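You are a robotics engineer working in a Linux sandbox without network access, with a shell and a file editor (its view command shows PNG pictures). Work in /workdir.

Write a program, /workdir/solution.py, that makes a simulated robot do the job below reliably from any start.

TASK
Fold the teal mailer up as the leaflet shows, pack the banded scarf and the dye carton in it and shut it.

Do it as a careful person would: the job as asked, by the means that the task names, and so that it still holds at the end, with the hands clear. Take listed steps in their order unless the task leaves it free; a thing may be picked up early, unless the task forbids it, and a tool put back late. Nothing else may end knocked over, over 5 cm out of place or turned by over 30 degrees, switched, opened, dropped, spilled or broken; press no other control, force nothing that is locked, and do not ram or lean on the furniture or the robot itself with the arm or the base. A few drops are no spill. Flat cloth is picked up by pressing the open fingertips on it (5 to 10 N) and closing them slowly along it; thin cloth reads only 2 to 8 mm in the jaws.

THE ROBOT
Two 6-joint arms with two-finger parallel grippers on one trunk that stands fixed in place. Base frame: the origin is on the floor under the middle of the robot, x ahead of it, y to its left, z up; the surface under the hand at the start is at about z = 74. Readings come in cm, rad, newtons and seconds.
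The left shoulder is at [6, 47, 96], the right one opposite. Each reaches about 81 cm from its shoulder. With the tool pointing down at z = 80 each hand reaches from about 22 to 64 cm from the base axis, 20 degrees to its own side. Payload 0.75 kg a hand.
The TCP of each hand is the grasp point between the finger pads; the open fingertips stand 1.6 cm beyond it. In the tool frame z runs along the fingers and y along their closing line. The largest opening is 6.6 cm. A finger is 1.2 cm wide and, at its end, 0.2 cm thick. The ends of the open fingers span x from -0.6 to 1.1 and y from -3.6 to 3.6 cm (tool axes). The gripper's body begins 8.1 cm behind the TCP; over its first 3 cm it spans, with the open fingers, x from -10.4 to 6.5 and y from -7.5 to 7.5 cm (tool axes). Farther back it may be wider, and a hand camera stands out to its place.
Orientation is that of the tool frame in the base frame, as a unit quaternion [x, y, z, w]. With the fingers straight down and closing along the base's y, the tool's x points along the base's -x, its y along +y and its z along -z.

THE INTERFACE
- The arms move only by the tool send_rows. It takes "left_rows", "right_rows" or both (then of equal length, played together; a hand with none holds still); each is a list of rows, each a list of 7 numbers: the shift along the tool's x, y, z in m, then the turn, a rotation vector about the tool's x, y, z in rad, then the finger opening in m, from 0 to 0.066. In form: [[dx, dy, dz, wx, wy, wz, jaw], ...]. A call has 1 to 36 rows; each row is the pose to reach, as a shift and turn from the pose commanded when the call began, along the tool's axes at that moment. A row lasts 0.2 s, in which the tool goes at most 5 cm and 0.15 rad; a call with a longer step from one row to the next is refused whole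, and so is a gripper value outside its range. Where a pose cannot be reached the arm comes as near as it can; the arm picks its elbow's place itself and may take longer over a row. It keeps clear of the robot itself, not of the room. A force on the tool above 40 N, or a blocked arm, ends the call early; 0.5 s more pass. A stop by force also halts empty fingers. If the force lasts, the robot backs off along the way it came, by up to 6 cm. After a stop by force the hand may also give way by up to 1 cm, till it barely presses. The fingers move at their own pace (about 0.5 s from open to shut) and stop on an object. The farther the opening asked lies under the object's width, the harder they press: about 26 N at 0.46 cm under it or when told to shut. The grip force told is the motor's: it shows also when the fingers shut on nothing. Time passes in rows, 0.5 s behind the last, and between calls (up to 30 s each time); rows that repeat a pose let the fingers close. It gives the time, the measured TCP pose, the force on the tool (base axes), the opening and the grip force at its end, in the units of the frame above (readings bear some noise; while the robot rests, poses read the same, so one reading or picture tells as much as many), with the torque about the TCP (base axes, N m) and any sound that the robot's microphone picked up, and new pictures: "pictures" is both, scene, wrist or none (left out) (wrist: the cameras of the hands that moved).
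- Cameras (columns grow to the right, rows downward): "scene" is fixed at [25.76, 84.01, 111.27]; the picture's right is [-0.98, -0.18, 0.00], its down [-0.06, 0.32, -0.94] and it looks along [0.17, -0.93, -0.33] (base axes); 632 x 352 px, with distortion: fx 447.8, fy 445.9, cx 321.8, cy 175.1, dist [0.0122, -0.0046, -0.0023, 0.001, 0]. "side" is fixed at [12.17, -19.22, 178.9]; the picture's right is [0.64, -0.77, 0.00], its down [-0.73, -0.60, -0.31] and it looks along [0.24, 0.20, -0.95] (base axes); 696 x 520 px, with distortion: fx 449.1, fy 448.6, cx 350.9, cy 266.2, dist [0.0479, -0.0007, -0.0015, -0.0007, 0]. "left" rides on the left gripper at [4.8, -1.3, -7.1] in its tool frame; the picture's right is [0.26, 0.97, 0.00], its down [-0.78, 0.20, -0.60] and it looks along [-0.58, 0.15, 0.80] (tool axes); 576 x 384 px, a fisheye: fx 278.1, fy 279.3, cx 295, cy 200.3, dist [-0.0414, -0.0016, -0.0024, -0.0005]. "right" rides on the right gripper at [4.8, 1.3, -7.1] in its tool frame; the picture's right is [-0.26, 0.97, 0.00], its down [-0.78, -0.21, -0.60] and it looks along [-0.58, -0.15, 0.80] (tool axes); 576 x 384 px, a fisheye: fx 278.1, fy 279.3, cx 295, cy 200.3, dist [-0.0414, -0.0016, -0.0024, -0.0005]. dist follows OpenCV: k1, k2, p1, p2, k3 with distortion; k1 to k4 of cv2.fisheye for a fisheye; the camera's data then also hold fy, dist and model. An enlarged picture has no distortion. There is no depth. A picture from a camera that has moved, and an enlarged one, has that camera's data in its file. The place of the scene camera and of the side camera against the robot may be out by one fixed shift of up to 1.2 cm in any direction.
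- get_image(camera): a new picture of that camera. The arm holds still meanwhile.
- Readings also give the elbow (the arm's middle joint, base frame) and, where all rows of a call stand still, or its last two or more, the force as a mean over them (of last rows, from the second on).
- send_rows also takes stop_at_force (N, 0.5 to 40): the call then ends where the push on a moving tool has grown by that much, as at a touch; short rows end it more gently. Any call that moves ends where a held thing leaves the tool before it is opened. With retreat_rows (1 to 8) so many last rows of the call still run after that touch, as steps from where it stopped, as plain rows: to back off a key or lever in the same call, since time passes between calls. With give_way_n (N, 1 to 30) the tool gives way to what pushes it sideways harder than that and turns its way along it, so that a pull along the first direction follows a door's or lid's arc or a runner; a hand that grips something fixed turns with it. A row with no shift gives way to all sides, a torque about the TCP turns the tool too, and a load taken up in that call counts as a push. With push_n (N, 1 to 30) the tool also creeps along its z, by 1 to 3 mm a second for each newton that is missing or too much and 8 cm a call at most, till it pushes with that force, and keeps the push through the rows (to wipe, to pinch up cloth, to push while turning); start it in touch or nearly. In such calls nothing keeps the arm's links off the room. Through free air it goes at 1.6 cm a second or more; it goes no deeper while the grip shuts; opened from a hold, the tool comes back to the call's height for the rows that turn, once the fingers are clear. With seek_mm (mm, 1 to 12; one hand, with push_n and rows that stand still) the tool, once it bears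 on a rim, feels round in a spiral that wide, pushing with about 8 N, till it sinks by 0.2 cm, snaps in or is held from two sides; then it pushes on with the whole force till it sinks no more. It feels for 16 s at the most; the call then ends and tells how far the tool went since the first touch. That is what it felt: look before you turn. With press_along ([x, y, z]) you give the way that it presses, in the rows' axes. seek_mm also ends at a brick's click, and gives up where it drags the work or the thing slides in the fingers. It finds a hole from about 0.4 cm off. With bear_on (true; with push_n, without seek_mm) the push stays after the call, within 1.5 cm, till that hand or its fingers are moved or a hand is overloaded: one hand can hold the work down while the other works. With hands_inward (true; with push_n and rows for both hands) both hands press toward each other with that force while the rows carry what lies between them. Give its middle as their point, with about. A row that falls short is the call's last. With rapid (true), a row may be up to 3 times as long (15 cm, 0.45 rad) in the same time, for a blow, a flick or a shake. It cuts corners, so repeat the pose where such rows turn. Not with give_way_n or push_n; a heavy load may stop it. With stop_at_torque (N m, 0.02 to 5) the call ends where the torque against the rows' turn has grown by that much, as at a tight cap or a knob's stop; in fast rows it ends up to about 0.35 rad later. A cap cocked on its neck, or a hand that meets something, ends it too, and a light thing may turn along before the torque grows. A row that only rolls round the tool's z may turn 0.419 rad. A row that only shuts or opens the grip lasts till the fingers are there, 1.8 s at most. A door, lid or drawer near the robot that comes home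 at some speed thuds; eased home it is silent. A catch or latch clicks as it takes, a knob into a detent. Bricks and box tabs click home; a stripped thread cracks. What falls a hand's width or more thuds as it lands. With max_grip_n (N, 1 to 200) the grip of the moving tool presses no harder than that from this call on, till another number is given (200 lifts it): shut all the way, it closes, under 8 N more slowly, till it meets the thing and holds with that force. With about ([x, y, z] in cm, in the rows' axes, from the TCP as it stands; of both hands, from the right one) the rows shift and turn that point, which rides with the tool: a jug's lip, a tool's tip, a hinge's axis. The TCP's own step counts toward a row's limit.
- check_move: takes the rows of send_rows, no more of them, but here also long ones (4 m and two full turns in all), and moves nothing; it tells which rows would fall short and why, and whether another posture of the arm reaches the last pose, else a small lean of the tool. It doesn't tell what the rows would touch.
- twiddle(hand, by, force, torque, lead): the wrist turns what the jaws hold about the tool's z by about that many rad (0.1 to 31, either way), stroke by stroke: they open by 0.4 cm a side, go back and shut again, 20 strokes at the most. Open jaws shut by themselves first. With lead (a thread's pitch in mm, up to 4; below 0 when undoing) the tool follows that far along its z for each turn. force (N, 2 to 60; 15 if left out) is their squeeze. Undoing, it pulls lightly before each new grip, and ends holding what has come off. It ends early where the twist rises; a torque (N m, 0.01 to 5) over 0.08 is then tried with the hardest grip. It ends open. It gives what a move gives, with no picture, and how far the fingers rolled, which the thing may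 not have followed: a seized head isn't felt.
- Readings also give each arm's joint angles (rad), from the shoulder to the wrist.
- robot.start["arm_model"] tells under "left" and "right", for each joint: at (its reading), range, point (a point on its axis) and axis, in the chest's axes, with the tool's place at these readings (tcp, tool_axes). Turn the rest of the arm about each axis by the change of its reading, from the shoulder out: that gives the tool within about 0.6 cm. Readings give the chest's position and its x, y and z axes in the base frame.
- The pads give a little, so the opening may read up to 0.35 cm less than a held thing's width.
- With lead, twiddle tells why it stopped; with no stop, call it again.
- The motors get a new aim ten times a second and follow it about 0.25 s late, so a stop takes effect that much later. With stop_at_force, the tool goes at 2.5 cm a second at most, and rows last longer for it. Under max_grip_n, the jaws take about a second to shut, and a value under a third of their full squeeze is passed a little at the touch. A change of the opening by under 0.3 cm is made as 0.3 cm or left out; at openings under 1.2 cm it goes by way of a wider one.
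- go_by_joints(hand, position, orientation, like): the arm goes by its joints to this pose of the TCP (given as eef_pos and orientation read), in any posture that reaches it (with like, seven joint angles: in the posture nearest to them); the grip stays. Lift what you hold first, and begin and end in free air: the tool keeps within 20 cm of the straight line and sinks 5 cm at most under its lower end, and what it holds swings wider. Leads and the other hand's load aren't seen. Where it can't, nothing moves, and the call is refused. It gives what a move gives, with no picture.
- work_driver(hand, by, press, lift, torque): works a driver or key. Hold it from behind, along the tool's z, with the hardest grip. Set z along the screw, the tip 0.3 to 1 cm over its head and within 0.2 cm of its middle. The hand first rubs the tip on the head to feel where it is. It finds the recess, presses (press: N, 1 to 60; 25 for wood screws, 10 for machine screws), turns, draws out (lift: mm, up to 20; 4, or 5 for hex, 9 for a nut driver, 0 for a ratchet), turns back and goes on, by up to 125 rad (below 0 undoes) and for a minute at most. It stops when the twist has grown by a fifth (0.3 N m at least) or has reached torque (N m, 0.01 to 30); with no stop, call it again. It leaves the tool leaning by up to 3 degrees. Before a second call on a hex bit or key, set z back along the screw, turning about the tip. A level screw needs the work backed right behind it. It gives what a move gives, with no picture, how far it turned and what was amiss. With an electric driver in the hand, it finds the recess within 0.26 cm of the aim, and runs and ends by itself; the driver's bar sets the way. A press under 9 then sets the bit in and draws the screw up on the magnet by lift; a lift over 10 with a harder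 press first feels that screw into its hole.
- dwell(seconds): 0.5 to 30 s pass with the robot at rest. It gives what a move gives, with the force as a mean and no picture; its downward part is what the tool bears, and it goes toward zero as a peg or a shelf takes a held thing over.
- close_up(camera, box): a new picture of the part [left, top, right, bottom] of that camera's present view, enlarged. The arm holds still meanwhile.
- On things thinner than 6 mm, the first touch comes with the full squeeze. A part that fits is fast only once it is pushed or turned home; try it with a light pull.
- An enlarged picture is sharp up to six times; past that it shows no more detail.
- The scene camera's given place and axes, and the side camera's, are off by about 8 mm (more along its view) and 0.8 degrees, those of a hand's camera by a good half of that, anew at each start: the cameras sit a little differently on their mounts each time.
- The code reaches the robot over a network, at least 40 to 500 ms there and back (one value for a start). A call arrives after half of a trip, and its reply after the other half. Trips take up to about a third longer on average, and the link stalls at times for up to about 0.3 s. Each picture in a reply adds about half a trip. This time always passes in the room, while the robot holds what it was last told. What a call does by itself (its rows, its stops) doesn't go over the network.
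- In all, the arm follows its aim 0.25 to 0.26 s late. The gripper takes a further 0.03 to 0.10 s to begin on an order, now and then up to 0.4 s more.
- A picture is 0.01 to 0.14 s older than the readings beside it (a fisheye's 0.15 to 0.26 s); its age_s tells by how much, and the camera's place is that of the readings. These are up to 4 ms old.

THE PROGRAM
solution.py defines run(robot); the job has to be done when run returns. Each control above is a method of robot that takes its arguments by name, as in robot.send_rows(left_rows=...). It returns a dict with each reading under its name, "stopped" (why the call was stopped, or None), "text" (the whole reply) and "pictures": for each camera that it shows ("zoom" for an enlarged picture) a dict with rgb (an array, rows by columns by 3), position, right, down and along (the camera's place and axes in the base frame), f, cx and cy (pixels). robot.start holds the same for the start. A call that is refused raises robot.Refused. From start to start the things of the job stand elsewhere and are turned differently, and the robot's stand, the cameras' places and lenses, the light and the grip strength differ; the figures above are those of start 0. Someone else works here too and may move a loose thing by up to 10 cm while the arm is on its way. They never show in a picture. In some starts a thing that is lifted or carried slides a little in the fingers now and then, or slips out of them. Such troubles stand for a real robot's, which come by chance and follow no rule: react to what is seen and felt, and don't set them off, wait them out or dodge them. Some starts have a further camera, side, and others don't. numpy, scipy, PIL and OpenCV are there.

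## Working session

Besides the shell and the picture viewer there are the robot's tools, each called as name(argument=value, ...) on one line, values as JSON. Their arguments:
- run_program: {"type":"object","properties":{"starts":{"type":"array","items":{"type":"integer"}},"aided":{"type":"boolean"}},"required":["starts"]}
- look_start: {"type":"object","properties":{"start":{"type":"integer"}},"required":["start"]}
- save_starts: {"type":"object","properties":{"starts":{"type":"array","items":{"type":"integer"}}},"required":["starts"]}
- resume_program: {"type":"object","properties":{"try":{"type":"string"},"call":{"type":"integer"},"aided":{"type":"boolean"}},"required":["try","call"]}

Start 0 reads:
clock: 0.0
left_eef_pos: [28.24, 6.58, 106.2]
left_orientation: [0.0, 1.0, 0.005, -0.003]
left_force: [0.2, -0.8, 1.0]
left_wrist_torque: [-0.01, -0.01, 0.0]
left_grip_width: 6.6
left_finger_force: 0.1
left_joint angles: [1.068, 0.384, 0.0, 1.033, 0.0, 1.737, 1.066]
left_elbow: [14.1, 32.3, 121.6]
right_eef_pos: [41.65, -30.88, 102.23]
right_orientation: [0.0, 1.0, -0.003, -0.005]
right_force: [-0.5, 0.4, 0.4]
right_wrist_torque: [-0.02, 0.04, 0.04]
right_grip_width: 6.6
right_finger_force: 0.0
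right_joint angles: [0.424, 0.12, 0.0, 1.546, 0.0, 1.487, 0.424]
right_elbow: [14.67, -43.1, 125.1]
chest position: [-0.0, -0.01, 95.98]
chest axes: [[1.0, 0.0, 0.0], [0.0, 1.0, 0.0], [0.0, 0.0, 1.0]]
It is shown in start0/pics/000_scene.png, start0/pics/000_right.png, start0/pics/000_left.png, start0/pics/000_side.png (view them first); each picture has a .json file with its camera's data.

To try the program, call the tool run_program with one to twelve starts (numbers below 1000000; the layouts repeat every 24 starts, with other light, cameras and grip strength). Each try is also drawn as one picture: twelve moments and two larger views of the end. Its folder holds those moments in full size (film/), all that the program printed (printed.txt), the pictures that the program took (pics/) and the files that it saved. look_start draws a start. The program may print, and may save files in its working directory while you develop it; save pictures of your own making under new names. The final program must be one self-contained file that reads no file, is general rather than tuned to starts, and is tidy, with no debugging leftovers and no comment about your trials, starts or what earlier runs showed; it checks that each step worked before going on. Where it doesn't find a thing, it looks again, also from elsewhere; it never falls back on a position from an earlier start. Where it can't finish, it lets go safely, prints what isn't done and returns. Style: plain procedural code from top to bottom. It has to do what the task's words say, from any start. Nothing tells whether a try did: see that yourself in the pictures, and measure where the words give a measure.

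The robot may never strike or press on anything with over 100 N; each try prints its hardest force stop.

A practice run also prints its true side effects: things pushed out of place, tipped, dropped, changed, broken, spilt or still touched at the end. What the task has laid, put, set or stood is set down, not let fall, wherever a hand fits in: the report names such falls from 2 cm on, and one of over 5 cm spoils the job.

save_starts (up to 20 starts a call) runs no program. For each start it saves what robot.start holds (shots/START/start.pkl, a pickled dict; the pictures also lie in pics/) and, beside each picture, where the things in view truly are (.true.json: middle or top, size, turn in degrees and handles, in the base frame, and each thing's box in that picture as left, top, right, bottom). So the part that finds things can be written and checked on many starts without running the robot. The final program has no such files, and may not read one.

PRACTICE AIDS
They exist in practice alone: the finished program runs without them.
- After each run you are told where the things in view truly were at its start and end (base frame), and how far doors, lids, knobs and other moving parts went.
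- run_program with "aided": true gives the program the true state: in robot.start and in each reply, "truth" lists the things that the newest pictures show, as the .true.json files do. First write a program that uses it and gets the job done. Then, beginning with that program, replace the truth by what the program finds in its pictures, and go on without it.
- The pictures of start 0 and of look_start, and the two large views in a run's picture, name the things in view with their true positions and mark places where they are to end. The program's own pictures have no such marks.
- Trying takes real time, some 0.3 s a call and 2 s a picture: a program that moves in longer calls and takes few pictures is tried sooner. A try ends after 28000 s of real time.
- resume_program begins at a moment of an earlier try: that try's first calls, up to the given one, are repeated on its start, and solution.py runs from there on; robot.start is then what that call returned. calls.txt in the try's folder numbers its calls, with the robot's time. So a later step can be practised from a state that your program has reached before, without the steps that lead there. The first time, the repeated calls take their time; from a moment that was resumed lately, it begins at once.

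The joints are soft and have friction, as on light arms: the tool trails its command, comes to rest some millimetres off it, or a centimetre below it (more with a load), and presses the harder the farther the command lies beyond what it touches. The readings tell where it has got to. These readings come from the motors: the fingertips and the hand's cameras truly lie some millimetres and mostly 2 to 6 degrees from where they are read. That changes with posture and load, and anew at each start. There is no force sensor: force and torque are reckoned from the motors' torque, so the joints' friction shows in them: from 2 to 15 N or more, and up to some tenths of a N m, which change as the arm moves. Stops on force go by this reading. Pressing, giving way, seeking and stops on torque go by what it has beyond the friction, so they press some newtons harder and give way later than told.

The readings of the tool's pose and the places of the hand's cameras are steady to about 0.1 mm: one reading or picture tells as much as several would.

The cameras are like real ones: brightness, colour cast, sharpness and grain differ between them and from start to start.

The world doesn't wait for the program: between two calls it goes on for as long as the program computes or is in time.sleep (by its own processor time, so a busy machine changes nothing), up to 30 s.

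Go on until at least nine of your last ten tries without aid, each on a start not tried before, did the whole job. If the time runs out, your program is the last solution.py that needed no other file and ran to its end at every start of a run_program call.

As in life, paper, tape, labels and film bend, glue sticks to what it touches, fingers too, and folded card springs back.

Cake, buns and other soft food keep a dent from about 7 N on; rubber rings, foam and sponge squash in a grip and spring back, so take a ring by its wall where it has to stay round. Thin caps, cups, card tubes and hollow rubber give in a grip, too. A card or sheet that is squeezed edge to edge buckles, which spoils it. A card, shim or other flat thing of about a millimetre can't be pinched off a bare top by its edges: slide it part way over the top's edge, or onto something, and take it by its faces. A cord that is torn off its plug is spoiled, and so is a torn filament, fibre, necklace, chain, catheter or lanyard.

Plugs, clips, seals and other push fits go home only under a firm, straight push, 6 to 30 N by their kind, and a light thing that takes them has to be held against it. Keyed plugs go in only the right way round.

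```bash
cd /workdir; ls -laR . | head -60; for f in start0/pics/*.json; do echo $f; cat $f; echo; done; nproc; free -g; python3 -c "import cv2, scipy, numpy; print(cv2.__version__, scipy.__version__, numpy.__version__)"
```

```text
.:
total 16
drwxr-xr-x  4 agent agent 4096 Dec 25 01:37 .
drwxr-xr-x 22 root  root  4096 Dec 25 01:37 ..
drwxr-xr-x  2 agent agent 4096 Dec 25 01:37 pics
drwxr-xr-x  3 agent agent 4096 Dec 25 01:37 start0

./pics:
total 8
drwxr-xr-x 2 agent agent 4096 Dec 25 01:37 .
drwxr-xr-x 4 agent agent 4096 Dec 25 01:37 ..

./start0:
total 12
drwxr-xr-x 3 agent agent 4096 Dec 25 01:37 .
drwxr-xr-x 4 agent agent 4096 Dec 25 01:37 ..
drwxr-xr-x 2 agent agent 4096 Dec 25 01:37 pics

./start0/pics:
total 1540
drwxr-xr-x 2 agent agent   4096 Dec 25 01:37 .
drwxr-xr-x 3 agent agent   4096 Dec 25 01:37 ..
-rw-r--r-- 1 agent agent    274 Jan  1  1970 000_left.json
-rw-r--r-- 1 agent agent 350222 Jan  1  1970 000_left.png
-rw-r--r-- 1 agent agent    277 Jan  1  1970 000_right.json
-rw-r--r-- 1 agent agent 322847 Jan  1  1970 000_right.png
-rw-r--r-- 1 agent agent    274 Jan  1  1970 000_scene.json
-rw-r--r-- 1 agent agent 320139 Jan  1  1970 000_scene.png
-rw-r--r-- 1 agent agent    276 Jan  1  1970 000_side.json
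-rw-r--r-- 1 agent agent 551177 Jan  1  1970 000_side.png
start0/pics/000_left.json
{"position": [23.47, 5.21, 113.35], "right": [-0.2538, 0.9672, 0.0123], "down": [0.7798, 0.1971, 0.5941], "along": [0.5722, 0.1603, -0.8043], "f": 278.1, "cx": 295.0, "cy": 200.3, "fy": 279.3, "dist": [-0.0414, -0.0016, -0.0024, -0.0005], "model": "fisheye", "age_s": 0.224}
start0/pics/000_right.json
{"position": [36.89, -29.51, 109.3], "right": [0.2568, 0.9664, -0.0071], "down": [0.7821, -0.2035, 0.5891], "along": [0.5679, -0.1567, -0.8081], "f": 278.1, "cx": 295.0, "cy": 200.3, "fy": 279.3, "dist": [-0.0414, -0.0016, -0.0024, -0.0005], "model": "fisheye", "age_s": 0.248}
start0/pics/000_scene.json
{"position": [25.76, 84.01, 111.27], "right": [-0.9836, -0.1803, 0.0], "down": [-0.059, 0.3219, -0.9449], "along": [0.1704, -0.9295, -0.3272], "f": 447.8, "cx": 321.8, "cy": 175.1, "fy": 445.9, "dist": [0.0122, -0.0046, -0.0023, 0.001, 0], "model": "radial", "age_s": 0.033}
start0/pics/000_side.json
{"position": [12.17, -19.22, 178.9], "right": [0.6363, -0.7715, 0.0], "down": [-0.7328, -0.6044, -0.3125], "along": [0.2411, 0.1988, -0.9499], "f": 449.1, "cx": 350.9, "cy": 266.2, "fy": 448.6, "dist": [0.0479, -0.0007, -0.0015, -0.0007, 0], "model": "radial", "age_s": 0.044}
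2
               total        used        free      shared  buff/cache   available
Mem:               3           0           3           0           0           3
Swap:              0           0           0
4.12.0 1.16.1 2.3.5
```

View /workdir/start0/pics/000_scene.png

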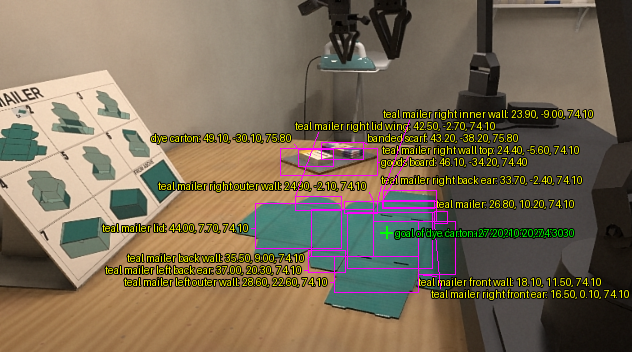

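View /workdir/start0/pics/000_side.png

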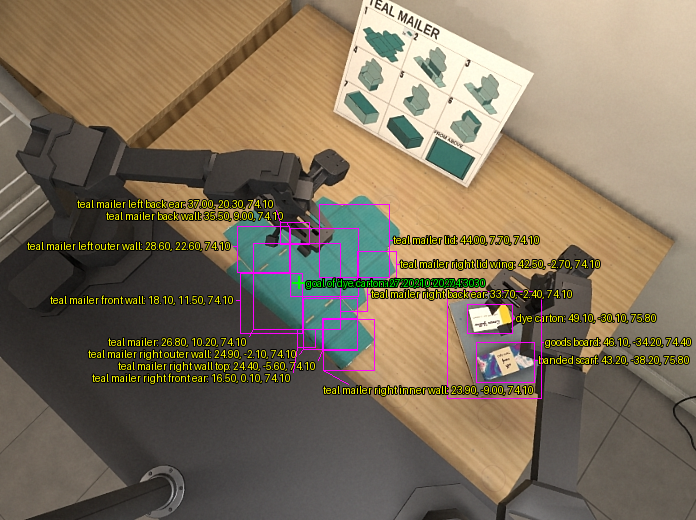

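View /workdir/start0/pics/000_left.png

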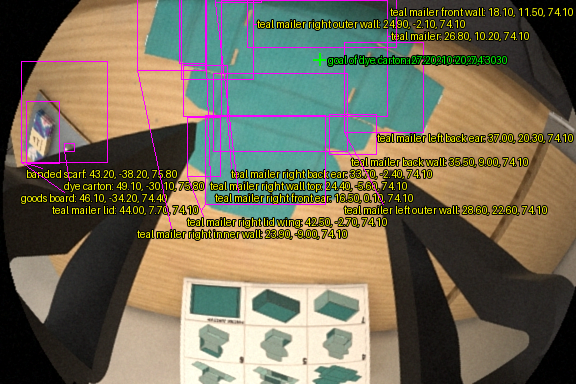

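View /workdir/start0/pics/000_right.png

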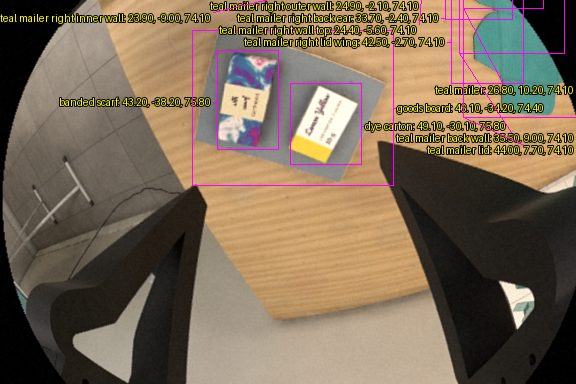

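save_starts(starts=[0,1,2,3,4,5,6,7,8,9,10,11])

```text
shots/0: start.pkl, pics/000_scene.true.json, pics/000_right.true.json, pics/000_left.true.json, pics/000_side.true.json
shots/1: start.pkl, pics/000_scene.true.json, pics/000_right.true.json, pics/000_left.true.json, pics/000_side.true.json
shots/2: start.pkl, pics/000_scene.true.json, pics/000_right.true.json, pics/000_left.true.json, pics/000_side.true.json
shots/3: start.pkl, pics/000_scene.true.json, pics/000_right.true.json, pics/000_left.true.json, pics/000_side.true.json
shots/4: start.pkl, pics/000_scene.true.json, pics/000_right.true.json, pics/000_left.true.json, pics/000_side.true.json
shots/5: start.pkl, pics/000_scene.true.json, pics/000_right.true.json, pics/000_left.true.json, pics/000_side.true.json
shots/6: start.pkl, pics/000_scene.true.json, pics/000_right.true.json, pics/000_left.true.json, pics/000_side.true.json
shots/7: start.pkl, pics/000_scene.true.json, pics/000_right.true.json, pics/000_left.true.json, pics/000_side.true.json
shots/8: start.pkl, pics/000_scene.true.json, pics/000_right.true.json, pics/000_left.true.json, pics/000_side.true.json
shots/9: start.pkl, pics/000_scene.true.json, pics/000_right.true.json, pics/000_left.true.json, pics/000_side.true.json
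shots/10: start.pkl, pics/000_scene.true.json, pics/000_right.true.json, pics/000_left.true.json, pics/000_side.true.json
shots/11: start.pkl, pics/000_scene.true.json, pics/000_right.true.json, pics/000_left.true.json, pics/000_side.true.json
```

```bash
cd /workdir; ls -R shots/0; cat shots/0/pics/000_side.true.json; python3 -c "
import pickle
s=pickle.load(open('shots/0/start.pkl','rb'))
for k,v in s.items():
    if k=='pictures':
        for c,p in v.items(): print(c,{a:(b if a!='rgb' else b.shape) for a,b in p.items()})
    else: print(k,':',v)
"
```

```text
shots/0:
pics
start.pkl

shots/0/pics:
000_left.json
000_left.png
000_left.true.json
000_right.json
000_right.png
000_right.true.json
000_scene.json
000_scene.png
000_scene.true.json
000_side.json
000_side.png
000_side.true.json
{"time_s": 0.0, "things": [{"name": "teal mailer", "centre": [26.8, 10.2, 74.1], "size": [18.6, 11.3, 0.3], "yaw": -98.0, "tilt": 0, "foot_top_z": [74.0, 74.3], "box": [253, 243, 340, 329]}, {"name": "banded scarf", "centre": [43.2, -38.2, 75.8], "size": [11.4, 5.4, 1.9], "yaw": 147.0, "tilt": 0, "foot_top_z": [74.9, 76.8], "box": [476, 342, 534, 382]}, {"name": "teal mailer inside", "top": [27.2, 10.2, 74.3], "size": [14.2, 8.6], "yaw": -98.0}, {"name": "dye carton", "centre": [49.1, -30.1, 75.8], "size": [9.0, 5.2, 1.8], "yaw": 138.0, "tilt": 0, "foot_top_z": [74.9, 76.7], "box": [467, 304, 512, 333]}, {"name": "goods board", "centre": [46.1, -34.2, 74.4], "size": [16.0, 22.0, 0.9], "yaw": 143.0, "tilt": 0, "foot_top_z": [74.0, 74.9], "box": [447, 291, 541, 398]}, {"name": "teal mailer back wall", "centre": [35.5, 9.0, 74.1], "moves": "turns", "axis": [-0.15, -0.99, 0.0], "pivot": [32.4, 9.4, 74.1], "now": -0.0, "shut_open": [90.0, 0.0], "box": [290, 228, 358, 296]}, {"name": "teal mailer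 right outer wall", "centre": [24.9, -2.1, 74.1], "moves": "turns", "axis": [-0.99, 0.15, 0.0], "pivot": [25.4, 1.0, 74.1], "now": -0.0, "shut_open": [90.0, 0.0], "box": [303, 298, 357, 349]}, {"name": "teal mailer right back ear", "centre": [33.7, -2.4, 74.1], "handles": [[33.0, -4.3, 74.1]], "moves": "turns", "axis": [-0.99, 0.15, 0.0], "pivot": [34.2, 0.0, 74.1], "now": 0.0, "shut_open": [90.0, 0.0], "box": [340, 280, 367, 311]}, {"name": "teal mailer front wall", "centre": [18.1, 11.5, 74.1], "moves": "turns", "axis": [0.15, 0.99, 0.0], "pivot": [21.2, 11.1, 74.1], "now": 0.0, "shut_open": [90.0, 0.0], "box": [240, 273, 302, 333]}, {"name": "teal mailer right wall top", "centre": [24.4, -5.6, 74.1], "moves": "turns", "axis": [-0.99, 0.15, 0.0], "pivot": [24.5, -5.2, 74.1], "now": 0.0, "shut_open": [90.0, 0.0], "box": [322, 318, 357, 350]}, {"name": "teal mailer right front ear", "centre": [16.5, 0.1, 74.1], "handles": [[16.6, -1.8, 74.1]], "moves": "turns", "axis": [-0.99, 0.15, 0.0], "pivot": [16.7, 2.7, 74.1], "now": -0.0, "shut_open": [90.0, 0.0], "box": [297, 329, 315, 347]}, {"name": "teal mailer left outer wall", "centre": [28.6, 22.6, 74.1], "moves": "turns", "axis": [0.99, -0.15, 0.0], "pivot": [28.2, 19.5, 74.1], "now": -0.0, "shut_open": [90.0, 0.0], "box": [237, 226, 289, 272]}, {"name": "teal mailer left back ear", "centre": [37.0, 20.3, 74.1], "handles": [[36.9, 22.3, 74.1]], "moves": "turns", "axis": [0.99, -0.15, 0.0], "pivot": [36.9, 17.8, 74.1], "now": 0.0, "shut_open": [90.0, 0.0], "box": [280, 222, 309, 244]}, {"name": "teal mailer lid", "centre": [44.0, 7.7, 74.1], "moves": "turns", "axis": [-0.15, -0.99, 0.0], "pivot": [38.6, 8.5, 74.1], "now": -0.0, "shut_open": [90.0, 0.0], "box": [319, 204, 389, 277]}, {"name": "teal mailer right lid wing", "centre":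 [42.5, -2.7, 74.1], "handles": [[43.3, -5.2, 74.1]], "moves": "turns", "axis": [-0.99, 0.15, 0.0], "pivot": [42.7, -0.4, 74.1], "now": 0.0, "shut_open": [90.0, 0.0], "box": [357, 251, 396, 282]}, {"name": "teal mailer right inner wall", "centre": [23.9, -9.0, 74.1], "handles": [[23.6, -11.3, 74.1]], "moves": "turns", "axis": [-0.99, 0.15, 0.0], "pivot": [24.4, -5.9, 74.1], "now": 0.0, "shut_open": [90.0, 0.0], "box": [323, 319, 374, 370]}]}stopped : None
text : clock: 0.0
left_eef_pos: [28.24, 6.58, 106.2]
left_orientation: [0.0, 1.0, 0.005, -0.003]
left_force: [0.2, -0.8, 1.0]
left_wrist_torque: [-0.01, -0.01, 0.0]
left_grip_width: 6.6
left_finger_force: 0.1
left_joint angles: [1.068, 0.384, 0.0, 1.033, 0.0, 1.737, 1.066]
left_elbow: [14.1, 32.3, 121.6]
right_eef_pos: [41.65, -30.88, 102.23]
right_orientation: [0.0, 1.0, -0.003, -0.005]
right_force: [-0.5, 0.4, 0.4]
right_wrist_torque: [-0.02, 0.04, 0.04]
right_grip_width: 6.6
right_finger_force: 0.0
right_joint angles: [0.424, 0.12, 0.0, 1.546, 0.0, 1.487, 0.424]
right_elbow: [14.67, -43.1, 125.1]
chest position: [-0.0, -0.01, 95.98]
chest axes: [[1.0, 0.0, 0.0], [0.0, 1.0, 0.0], [0.0, 0.0, 1.0]]
clock : 0.0
left_eef_pos : [28.24, 6.58, 106.2]
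left_orientation : [0.0, 1.0, 0.005, -0.003]
left_force : [0.2, -0.8, 1.0]
left_wrist_torque : [-0.01, -0.01, 0.0]
left_grip_width : 6.6
left_finger_force : 0.1
left_joint angles : [1.068, 0.384, 0.0, 1.033, 0.0, 1.737, 1.066]
left_elbow : [14.1, 32.3, 121.6]
right_eef_pos : [41.65, -30.88, 102.23]
right_orientation : [0.0, 1.0, -0.003, -0.005]
right_force : [-0.5, 0.4, 0.4]
right_wrist_torque : [-0.02, 0.04, 0.04]
right_grip_width : 6.6
right_finger_force : 0.0
right_joint angles : [0.424, 0.12, 0.0, 1.546, 0.0, 1.487, 0.424]
right_elbow : [14.67, -43.1, 125.1]
chest position : [-0.0, -0.01, 95.98]
chest axes : [[1.0, 0.0, 0.0], [0.0, 1.0, 0.0], [0.0, 0.0, 1.0]]
scene {'position': array([ 25.76,  84.01, 111.27]), 'right': array([-0.9836, -0.1803,  0.    ]), 'down': array([-0.059 ,  0.3219, -0.9449]), 'along': array([ 0.1704, -0.9295, -0.3272]), 'f': 447.8, 'cx': 321.8, 'cy': 175.1, 'fy': 445.9, 'dist': array([ 0.0122, -0.0046, -0.0023,  0.001 ,  0.    ]), 'model': 'radial', 'age_s': 0.033, 'rgb': (352, 632, 3)}
right {'position': array([ 36.89, -29.51, 109.3 ]), 'right': array([ 0.2568,  0.9664, -0.0071]), 'down': array([ 0.7821, -0.2035,  0.5891]), 'along': array([ 0.5679, -0.1567, -0.8081]), 'f': 278.1, 'cx': 295.0, 'cy': 200.3, 'fy': 279.3, 'dist': array([-0.0414, -0.0016, -0.0024, -0.0005]), 'model': 'fisheye', 'age_s': 0.248, 'rgb': (384, 576, 3)}
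left {'position': array([ 23.47,   5.21, 113.35]), 'right': array([-0.2538,  0.9672,  0.0123]), 'down': array([0.7798, 0.1971, 0.5941]), 'along': array([ 0.5722,  0.1603, -0.8043]), 'f': 278.1, 'cx': 295.0, 'cy': 200.3, 'fy': 279.3, 'dist': array([-0.0414, -0.0016, -0.0024, -0.0005]), 'model': 'fisheye', 'age_s': 0.224, 'rgb': (384, 576, 3)}
side {'position': array([ 12.17, -19.22, 178.9 ]), 'right': array([ 0.6363, -0.7715,  0.    ]), 'down': array([-0.7328, -0.6044, -0.3125]), 'along': array([ 0.2411,  0.1988, -0.9499]), 'f': 449.1, 'cx': 350.9, 'cy': 266.2, 'fy': 448.6, 'dist': array([ 0.0479, -0.0007, -0.0015, -0.0007,  0.    ]), 'model': 'radial', 'age_s': 0.044, 'rgb': (520, 696, 3)}
arm_model : {'left': {'at': [1.06744, 0.3838, 0.0, 1.03358, 0.00035, 1.73713, 1.06622], 'range': [[-3.05433, 3.05433], [-1.81514, 1.22173], [0.0, 0.0], [0.03491, 3.10669], [-3.05433, 3.05433], [-1.8326, 2.19911], [-3.05433, 3.05433]], 'point': [[6.0, 47.0, -4.8], [6.0, 47.0, 0.0], [6.0, 47.0, 0.0], [14.08, 32.32, 25.59], [23.62, 15.01, 28.64], [28.38, 6.35, 30.17], [28.31, 6.47, 19.7]], 'axis': [[0.0, 0.0, -1.0], [0.876, 0.4823, 0.0], [0.0, 0.0, 0.0], [0.876, 0.4823, 0.0], [-0.4767, 0.8657, -0.1528], [0.876, 0.4823, -0.0003], [0.0065, -0.0112, 0.9999]], 'slides': [False, False, False, False, False, False, False], 'tcp': [28.26, 6.57, 10.2], 'tool_axes': [[-1.0, 0.0005, 0.0057], [0.0005, 0.9999, 0.0112], [-0.0057, 0.0112, -0.9999]]}, 'right': {'at': [0.42481, 0.12025, 0.0, 1.54671, 0.0007, 1.48702, 0.42324], 'range': [[-3.05433, 3.05433], [-1.81514, 1.22173], [0.0, 0.0], [0.03491, 3.10669], [-3.05433, 3.05433], [-1.8326, 2.19911], [-3.05433, 3.05433]], 'point': [[6.0, -47.0, -4.81], [6.0, -47.0, 0.0], [6.0, -47.0, 0.0], [14.67, -43.08, 29.07], [32.8, -34.87, 27.15], [41.87, -30.77, 26.19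], [41.75, -30.82, 15.71]], 'axis': [[0.0, 0.0, 1.0], [-0.4122, 0.9111, 0.0], [0.0, 0.0, 0.0], [-0.4122, 0.9111, 0.0], [0.9069, 0.4103, -0.096], [-0.4121, 0.9111, 0.0007], [-0.0116, -0.0045, -0.9999]], 'slides': [False, False, False, False, False, False, False], 'tcp': [41.65, -30.86, 6.22], 'tool_axes': [[-0.9999, -0.0007, 0.0108], [-0.0007, 1.0, -0.0044], [-0.0108, -0.0045, -0.9999]]}}
```

save_starts(starts=[12,13,14,15,16,17,18,19,20,21,22,23])

```text
shots/12: start.pkl, pics/000_scene.true.json, pics/000_right.true.json, pics/000_left.true.json, pics/000_side.true.json
shots/13: start.pkl, pics/000_scene.true.json, pics/000_right.true.json, pics/000_left.true.json, pics/000_side.true.json
shots/14: start.pkl, pics/000_scene.true.json, pics/000_right.true.json, pics/000_left.true.json, pics/000_side.true.json
shots/15: start.pkl, pics/000_scene.true.json, pics/000_right.true.json, pics/000_left.true.json, pics/000_side.true.json
shots/16: start.pkl, pics/000_scene.true.json, pics/000_right.true.json, pics/000_left.true.json, pics/000_side.true.json
shots/17: start.pkl, pics/000_scene.true.json, pics/000_right.true.json, pics/000_left.true.json, pics/000_side.true.json
shots/18: start.pkl, pics/000_scene.true.json, pics/000_right.true.json, pics/000_left.true.json, pics/000_side.true.json
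shots/19: start.pkl, pics/000_scene.true.json, pics/000_right.true.json, pics/000_left.true.json, pics/000_side.true.json
shots/20: start.pkl, pics/000_scene.true.json, pics/000_right.true.json, pics/000_left.true.json, pics/000_side.true.json
shots/21: start.pkl, pics/000_scene.true.json, pics/000_right.true.json, pics/000_left.true.json, pics/000_side.true.json
shots/22: start.pkl, pics/000_scene.true.json, pics/000_right.true.json, pics/000_left.true.json, pics/000_side.true.json
shots/23: start.pkl, pics/000_scene.true.json, pics/000_right.true.json, pics/000_left.true.json, pics/000_side.true.json
```

```bash
cd /workdir; cat > summ.py <<'E'
import pickle, json, glob, numpy as np
for i in range(24):
    s=pickle.load(open(f'shots/{i}/start.pkl','rb'))
    th={}
    for f in glob.glob(f'shots/{i}/pics/*.true.json'):
        for t in json.load(open(f))['things']: th[t['name']]=t
    print(i, list(s['pictures']), s['left_eef_pos'], s['right_eef_pos'], s['chest position'])
    for n,t in th.items():
        if 'size' in t: print('    ',n,t.get('centre',t.get('top')),t['size'],t['yaw'])
E
python3 summ.py; python3 - <<'E'
import cv2, numpy as np, pickle
ims=[]
for i in range(24):
    s=pickle.load(open(f'/workdir/shots/{i}/start.pkl','rb'))
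    ims.append(cv2.resize(s['pictures']['scene']['rgb'][:,:,::-1],(474,264)))
g=np.vstack([np.hstack(ims[r*4:r*4+4]) for r in range(6)])
cv2.imwrite('/workdir/pics/all_scene.png',g)
E
```

```text
0 ['scene', 'right', 'left', 'side'] [28.24, 6.58, 106.2] [41.65, -30.88, 102.23] [-0.0, -0.01, 95.98]
     teal mailer [26.8, 10.2, 74.1] [18.6, 11.3, 0.3] -98.0
     banded scarf [43.2, -38.2, 75.8] [11.4, 5.4, 1.9] 147.0
     teal mailer inside [27.2, 10.2, 74.3] [14.2, 8.6] -98.0
     dye carton [49.1, -30.1, 75.8] [9.0, 5.2, 1.8] 138.0
     goods board [46.1, -34.2, 74.4] [16.0, 22.0, 0.9] 143.0
1 ['scene', 'right', 'left', 'side'] [37.92, 17.69, 96.86] [32.88, -71.43, 101.49] [0.01, 0.02, 96.01]
     teal mailer [31.9, 18.0, 74.1] [18.6, 11.3, 0.3] -95.0
     banded scarf [44.2, -24.2, 75.8] [11.4, 5.4, 1.9] 74.0
     teal mailer inside [32.3, 18.0, 74.3] [14.2, 8.6] -95.0
     dye carton [53.6, -27.6, 75.8] [9.0, 5.2, 1.8] 65.0
2 ['scene', 'right', 'left', 'side'] [35.05, 5.18, 103.6] [42.09, -27.64, 99.05] [0.0, -0.01, 96.02]
     teal mailer [32.7, 5.8, 74.1] [18.6, 11.3, 0.3] -85.0
     banded scarf [54.0, -32.6, 75.8] [11.4, 5.4, 1.9] -104.0
     teal mailer inside [33.1, 5.9, 74.3] [14.2, 8.6] -85.0
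     dye carton [44.6, -29.4, 75.8] [9.0, 5.2, 1.8] -113.0
     goods board [49.3, -31.0, 74.4] [16.0, 22.0, 0.9] -108.0
3 ['scene', 'right', 'left', 'side'] [37.81, 17.78, 100.32] [33.41, -11.82, 105.49] [0.0, -0.01, 95.98]
     teal mailer [36.9, 15.1, 74.1] [18.6, 11.3, 0.3] -122.0
     banded scarf [54.2, -26.7, 75.8] [11.4, 5.4, 1.9] 180.0
     teal mailer inside [37.2, 14.9, 74.3] [14.2, 8.6] -122.0
     dye carton [54.9, -16.7, 75.8] [9.0, 5.2, 1.8] 171.0
4 ['scene', 'right', 'left', 'side'] [32.57, 13.83, 104.14] [32.97, -12.82, 98.42] [0.01, -0.01, 96.0]
     teal mailer [43.4, 15.0, 74.1] [18.6, 11.3, 0.3] -44.0
     banded scarf [41.1, -19.9, 75.8] [11.4, 5.4, 1.9] -131.0
     teal mailer inside [43.7, 15.3, 74.3] [14.2, 8.6] -44.0
     dye carton [34.1, -12.9, 75.8] [9.0, 5.2, 1.8] -140.0
     goods board [37.6, -16.4, 74.4] [16.0, 22.0, 0.9] -135.0
5 ['scene', 'right', 'left', 'side'] [32.45, 14.18, 102.87] [27.57, -8.97, 106.64] [-0.0, 0.01, 96.0]
     teal mailer [32.6, 16.4, 74.1] [18.6, 11.3, 0.3] -97.0
     banded scarf [33.3, -20.6, 75.8] [11.4, 5.4, 1.9] 21.0
     teal mailer inside [33.0, 16.4, 74.3] [14.2, 8.6] -97.0
     dye carton [36.3, -30.1, 75.8] [9.0, 5.2, 1.8] 12.0
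6 ['scene', 'right', 'left', 'side'] [31.13, 16.87, 105.71] [31.52, -16.09, 105.82] [-0.0, -0.01, 96.0]
     teal mailer [36.1, 17.7, 74.1] [18.6, 11.3, 0.3] -104.0
     banded scarf [35.8, -23.2, 75.8] [11.4, 5.4, 1.9] 53.0
     teal mailer inside [36.5, 17.6, 74.3] [14.2, 8.6] -104.0
     dye carton [43.4, -29.8, 75.8] [9.0, 5.2, 1.8] 44.0
     goods board [39.6, -26.5, 74.4] [16.0, 22.0, 0.9] 49.0
7 ['scene', 'right', 'left', 'side'] [38.75, 15.7, 98.29] [38.42, -24.35, 104.18] [0.02, -0.01, 95.99]
     teal mailer [35.8, 9.8, 74.1] [18.6, 11.3, 0.3] -86.0
     banded scarf [40.0, -25.9, 75.8] [11.4, 5.4, 1.9] 88.0
     teal mailer inside [36.2, 9.9, 74.3] [14.2, 8.6] -86.0
     dye carton [49.9, -26.9, 75.8] [9.0, 5.2, 1.8] 79.0
     goods board [45.0, -26.4, 74.4] [16.0, 22.0, 0.9] 84.0
8 ['scene', 'right', 'left', 'side'] [35.3, 2.48, 102.29] [35.17, -35.21, 103.2] [-0.0, -0.0, 95.99]
     teal mailer [34.2, 2.3, 74.1] [18.6, 11.3, 0.3] -36.0
     banded scarf [52.0, -34.2, 75.8] [11.4, 5.4, 1.9] -87.0
     teal mailer inside [34.4, 2.6, 74.3] [14.2, 8.6] -36.0
     dye carton [42.0, -34.0, 75.8] [9.0, 5.2, 1.8] -96.0
     goods board [47.0, -34.1, 74.4] [16.0, 22.0, 0.9] -91.0
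9 ['scene', 'right', 'left', 'side'] [32.81, 26.02, 107.05] [28.68, -4.32, 106.11] [0.0, -0.02, 95.99]
     teal mailer [28.9, 26.4, 74.1] [18.6, 11.3, 0.3] -90.0
     banded scarf [42.2, -25.4, 75.8] [11.4, 5.4, 1.9] -152.0
     teal mailer inside [29.3, 26.4, 74.3] [14.2, 8.6] -90.0
     dye carton [38.1, -16.2, 75.8] [9.0, 5.2, 1.8] -161.0
10 ['scene', 'right', 'left', 'side'] [32.1, 15.0, 104.14] [39.54, -13.54, 97.11] [-0.01, -0.01, 96.0]
     teal mailer [35.9, 11.1, 74.1] [18.6, 11.3, 0.3] -84.0
     banded scarf [57.0, -16.2, 75.8] [11.4, 5.4, 1.9] -71.0
     teal mailer inside [36.3, 11.2, 74.3] [14.2, 8.6] -84.0
     dye carton [47.4, -18.8, 75.8] [9.0, 5.2, 1.8] -80.0
     goods board [52.2, -17.5, 74.4] [16.0, 22.0, 0.9] -75.0
11 ['scene', 'right', 'left', 'side'] [44.83, 39.66, 100.35] [35.28, -2.73, 101.95] [0.01, -0.0, 96.0]
     teal mailer [32.3, 24.7, 74.1] [18.6, 11.3, 0.3] -85.0
     banded scarf [49.0, -19.1, 75.8] [11.4, 5.4, 1.9] -169.0
     teal mailer inside [32.7, 24.8, 74.3] [14.2, 8.6] -85.0
     dye carton [47.7, -9.2, 75.8] [9.0, 5.2, 1.8] -178.0
     goods board [48.3, -14.1, 74.4] [16.0, 22.0, 0.9] -173.0
12 ['scene', 'right', 'left', 'side'] [28.79, 3.54, 105.32] [40.25, -38.52, 104.59] [-0.01, 0.0, 96.01]
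     teal mailer [30.5, -0.7, 74.1] [18.6, 11.3, 0.3] -66.0
     banded scarf [39.9, -28.7, 75.8] [11.4, 5.4, 1.9] 24.0
     teal mailer inside [30.9, -0.5, 74.3] [14.2, 8.6] -66.0
     dye carton [43.3, -38.1, 75.8] [9.0, 5.2, 1.8] 15.0
     goods board [41.6, -33.4, 74.4] [16.0, 22.0, 0.9] 20.0
13 ['scene', 'right', 'left', 'side'] [28.94, -0.35, 94.61] [35.1, -42.05, 97.88] [0.01, -0.01, 96.01]
     teal mailer [29.3, 1.9, 74.1] [18.6, 11.3, 0.3] -73.0
     banded scarf [35.2, -39.4, 75.8] [11.4, 5.4, 1.9] -157.0
     teal mailer inside [29.6, 2.0, 74.3] [14.2, 8.6] -73.0
     dye carton [31.9, -29.9, 75.8] [9.0, 5.2, 1.8] -166.0
     goods board [33.6, -34.6, 74.4] [16.0, 22.0, 0.9] -161.0
14 ['scene', 'right', 'left', 'side'] [28.65, 4.55, 107.24] [41.15, -33.99, 107.69] [-0.0, 0.0, 96.0]
     teal mailer [30.9, 7.3, 74.1] [18.6, 11.3, 0.3] -75.0
     banded scarf [37.9, -35.6, 75.8] [11.4, 5.4, 1.9] 159.0
     teal mailer inside [31.3, 7.4, 74.3] [14.2, 8.6] -75.0
     dye carton [42.1, -26.5, 75.8] [9.0, 5.2, 1.8] 150.0
     goods board [40.0, -31.1, 74.4] [16.0, 22.0, 0.9] 155.0
15 ['scene', 'right', 'left', 'side'] [34.93, 5.39, 100.12] [44.08, -35.83, 102.46] [0.0, -0.01, 96.0]
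     teal mailer [38.7, 0.9, 74.1] [18.6, 11.3, 0.3] -42.0
     banded scarf [48.2, -27.9, 75.8] [11.4, 5.4, 1.9] -53.0
     teal mailer inside [38.9, 1.2, 74.3] [14.2, 8.6] -42.0
     dye carton [39.8, -33.4, 75.8] [9.0, 5.2, 1.8] -62.0
     goods board [44.0, -30.7, 74.4] [16.0, 22.0, 0.9] -57.0
16 ['scene', 'right', 'left', 'side'] [36.87, 19.62, 99.16] [33.45, -11.64, 104.54] [-0.01, -0.0, 96.0]
     teal mailer [36.2, 19.1, 74.1] [18.6, 11.3, 0.3] -80.0
     banded scarf [39.1, -20.8, 75.8] [11.4, 5.4, 1.9] 149.0
     teal mailer inside [36.6, 19.2, 74.3] [14.2, 8.6] -80.0
     dye carton [44.8, -12.7, 75.8] [9.0, 5.2, 1.8] 140.0
     goods board [41.9, -16.7, 74.4] [16.0, 22.0, 0.9] 145.0
17 ['scene', 'right', 'left', 'side'] [33.84, 10.48, 102.36] [37.44, -18.52, 101.0] [0.02, 0.01, 95.99]
     teal mailer [39.4, 9.3, 74.1] [18.6, 11.3, 0.3] -61.0
     banded scarf [52.4, -25.6, 75.8] [11.4, 5.4, 1.9] 3.0
     teal mailer inside [39.8, 9.5, 74.3] [14.2, 8.6] -61.0
     dye carton [52.2, -35.6, 75.8] [9.0, 5.2, 1.8] -6.0
     goods board [52.3, -30.6, 74.4] [16.0, 22.0, 0.9] -1.0
18 ['scene', 'right', 'left', 'side'] [35.28, 3.01, 100.16] [39.63, -41.05, 107.46] [0.01, 0.0, 96.0]
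     teal mailer [34.1, 5.5, 74.1] [18.6, 11.3, 0.3] -66.0
     banded scarf [41.8, -39.6, 75.8] [11.4, 5.4, 1.9] -99.0
     teal mailer inside [34.5, 5.7, 74.3] [14.2, 8.6] -66.0
     dye carton [32.1, -37.4, 75.8] [9.0, 5.2, 1.8] -108.0
19 ['scene', 'right', 'left', 'side'] [37.99, 17.49, 97.04] [32.08, -14.83, 102.35] [-0.01, -0.0, 96.0]
     teal mailer [37.2, 11.3, 74.1] [18.6, 11.3, 0.3] -69.0
     banded scarf [40.8, -25.7, 75.8] [11.4, 5.4, 1.9] 113.0
     teal mailer inside [37.6, 11.4, 74.3] [14.2, 8.6] -69.0
     dye carton [50.2, -22.4, 75.8] [9.0, 5.2, 1.8] 104.0
20 ['scene', 'right', 'left', 'side'] [28.58, 4.91, 106.94] [40.6, -32.8, 97.23] [0.01, 0.01, 96.01]
     teal mailer [34.5, 1.5, 74.1] [18.6, 11.3, 0.3] -65.0
     banded scarf [40.5, -34.2, 75.8] [11.4, 5.4, 1.9] 97.0
     teal mailer inside [34.9, 1.6, 74.3] [14.2, 8.6] -65.0
     dye carton [50.5, -33.7, 75.8] [9.0, 5.2, 1.8] 88.0
     goods board [45.5, -33.9, 74.4] [16.0, 22.0, 0.9] 93.0
21 ['scene', 'right', 'left', 'side'] [28.84, 3.32, 104.2] [34.31, -29.55, 99.15] [0.01, -0.01, 96.0]
     teal mailer [29.4, 6.1, 74.1] [18.6, 11.3, 0.3] -63.0
     banded scarf [40.9, -29.1, 75.8] [11.4, 5.4, 1.9] 39.0
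     teal mailer inside [29.7, 6.3, 74.3] [14.2, 8.6] -63.0
     dye carton [46.6, -37.3, 75.8] [9.0, 5.2, 1.8] 30.0
     goods board [43.8, -33.2, 74.4] [16.0, 22.0, 0.9] 35.0
22 ['scene', 'right', 'left', 'side'] [32.86, 13.25, 101.13] [33.71, -10.77, 100.82] [-0.01, 0.0, 96.0]
     teal mailer [37.0, 20.3, 74.1] [18.6, 11.3, 0.3] -53.0
     banded scarf [45.4, -20.6, 75.8] [11.4, 5.4, 1.9] -4.0
     teal mailer inside [37.3, 20.5, 74.3] [14.2, 8.6] -53.0
     dye carton [43.9, -30.5, 75.8] [9.0, 5.2, 1.8] -13.0
     goods board [44.6, -25.6, 74.4] [16.0, 22.0, 0.9] -8.0
23 ['scene', 'right', 'left', 'side'] [34.32, 8.76, 99.25] [43.81, -26.97, 97.32] [0.0, 0.03, 96.0]
     teal mailer [37.4, 9.9, 74.1] [18.6, 11.3, 0.3] -23.0
     banded scarf [33.1, -24.2, 75.8] [11.4, 5.4, 1.9] 83.0
     teal mailer inside [37.6, 10.2, 74.3] [14.2, 8.6] -23.0
     dye carton [42.9, -26.2, 75.8] [9.0, 5.2, 1.8] 74.0
     goods board [38.0, -25.2, 74.4] [16.0, 22.0, 0.9] 79.0
```

View /workdir/pics/all_scene.png

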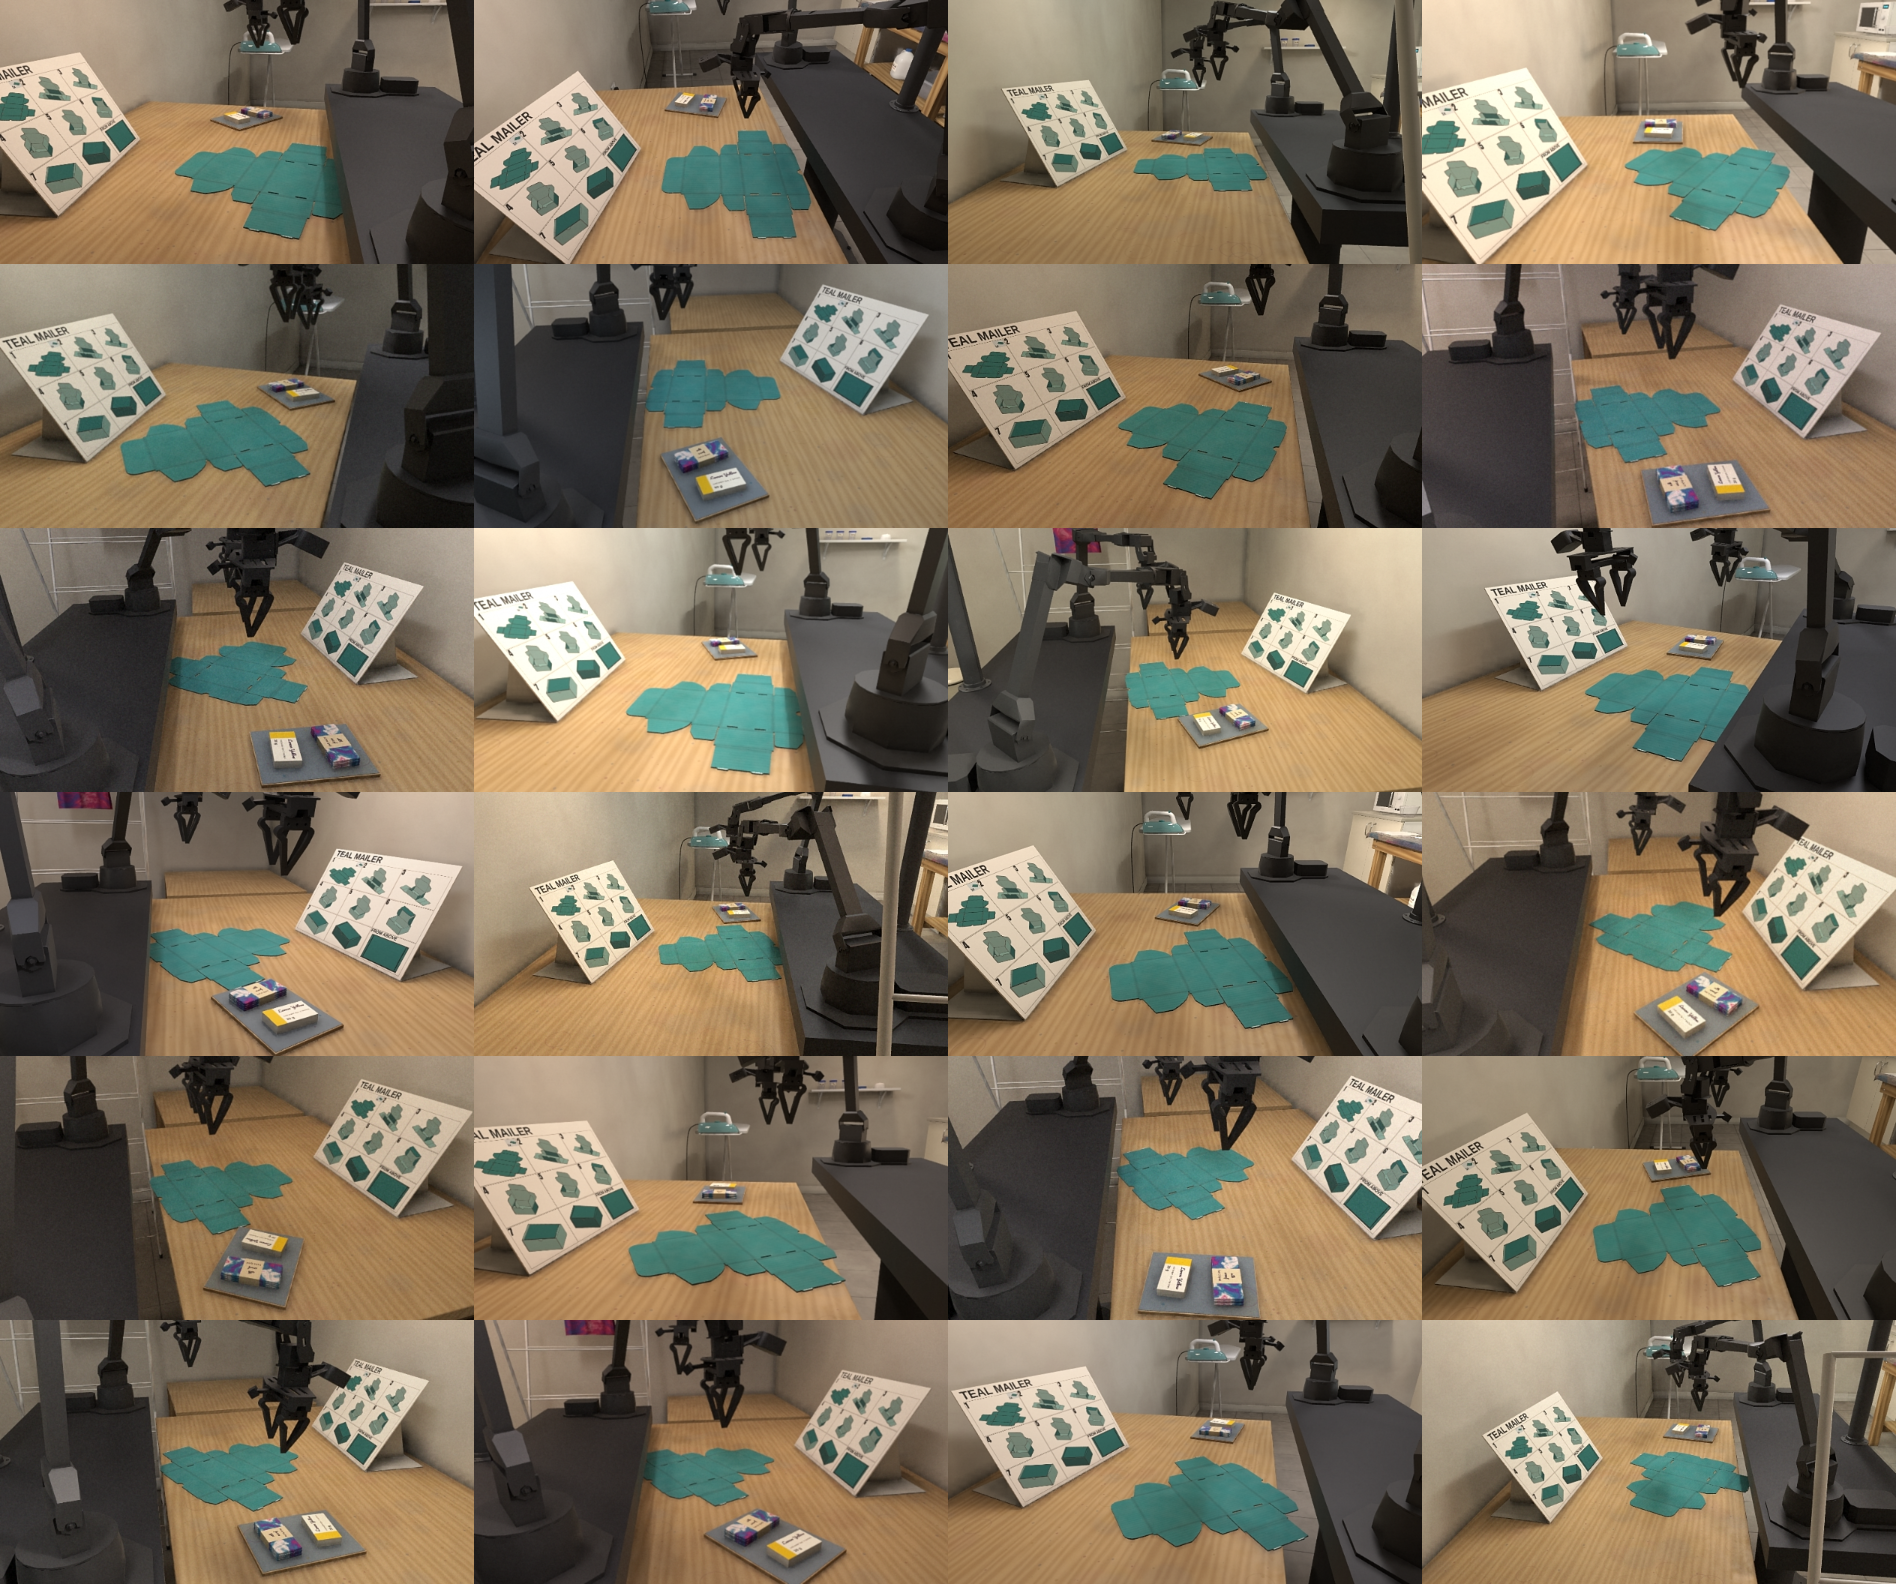

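```bash
cd /workdir; cat > solution.py <<'E'
import numpy as np, cv2
def run(robot):
    def sv(n,r):
        cv2.imwrite(n+'.png', r['pictures']['zoom']['rgb'][:,:,::-1])
        print(n,{a:(b if a!='rgb' else b.shape) for a,b in r['pictures']['zoom'].items()})
    sv('leaf',robot.close_up(camera='side',box=[325,0,545,195]))
    sv('leaf1',robot.close_up(camera='side',box=[345,10,460,95]))
    sv('leaf2',robot.close_up(camera='side',box=[400,40,515,135]))
    sv('leaf3',robot.close_up(camera='side',box=[335,70,450,160]))
    sv('leaf4',robot.close_up(camera='side',box=[380,90,495,185]))
    sv('blank',robot.close_up(camera='side',box=[210,180,410,380]))
    sv('blank_s',robot.close_up(camera='scene',box=[230,180,460,330]))
    sv('blank_l',robot.close_up(camera='left',box=[130,0,460,230]))
    print(robot.start.keys())
    print(robot.start.get('truth'))
E
```

```text
(no output)
```

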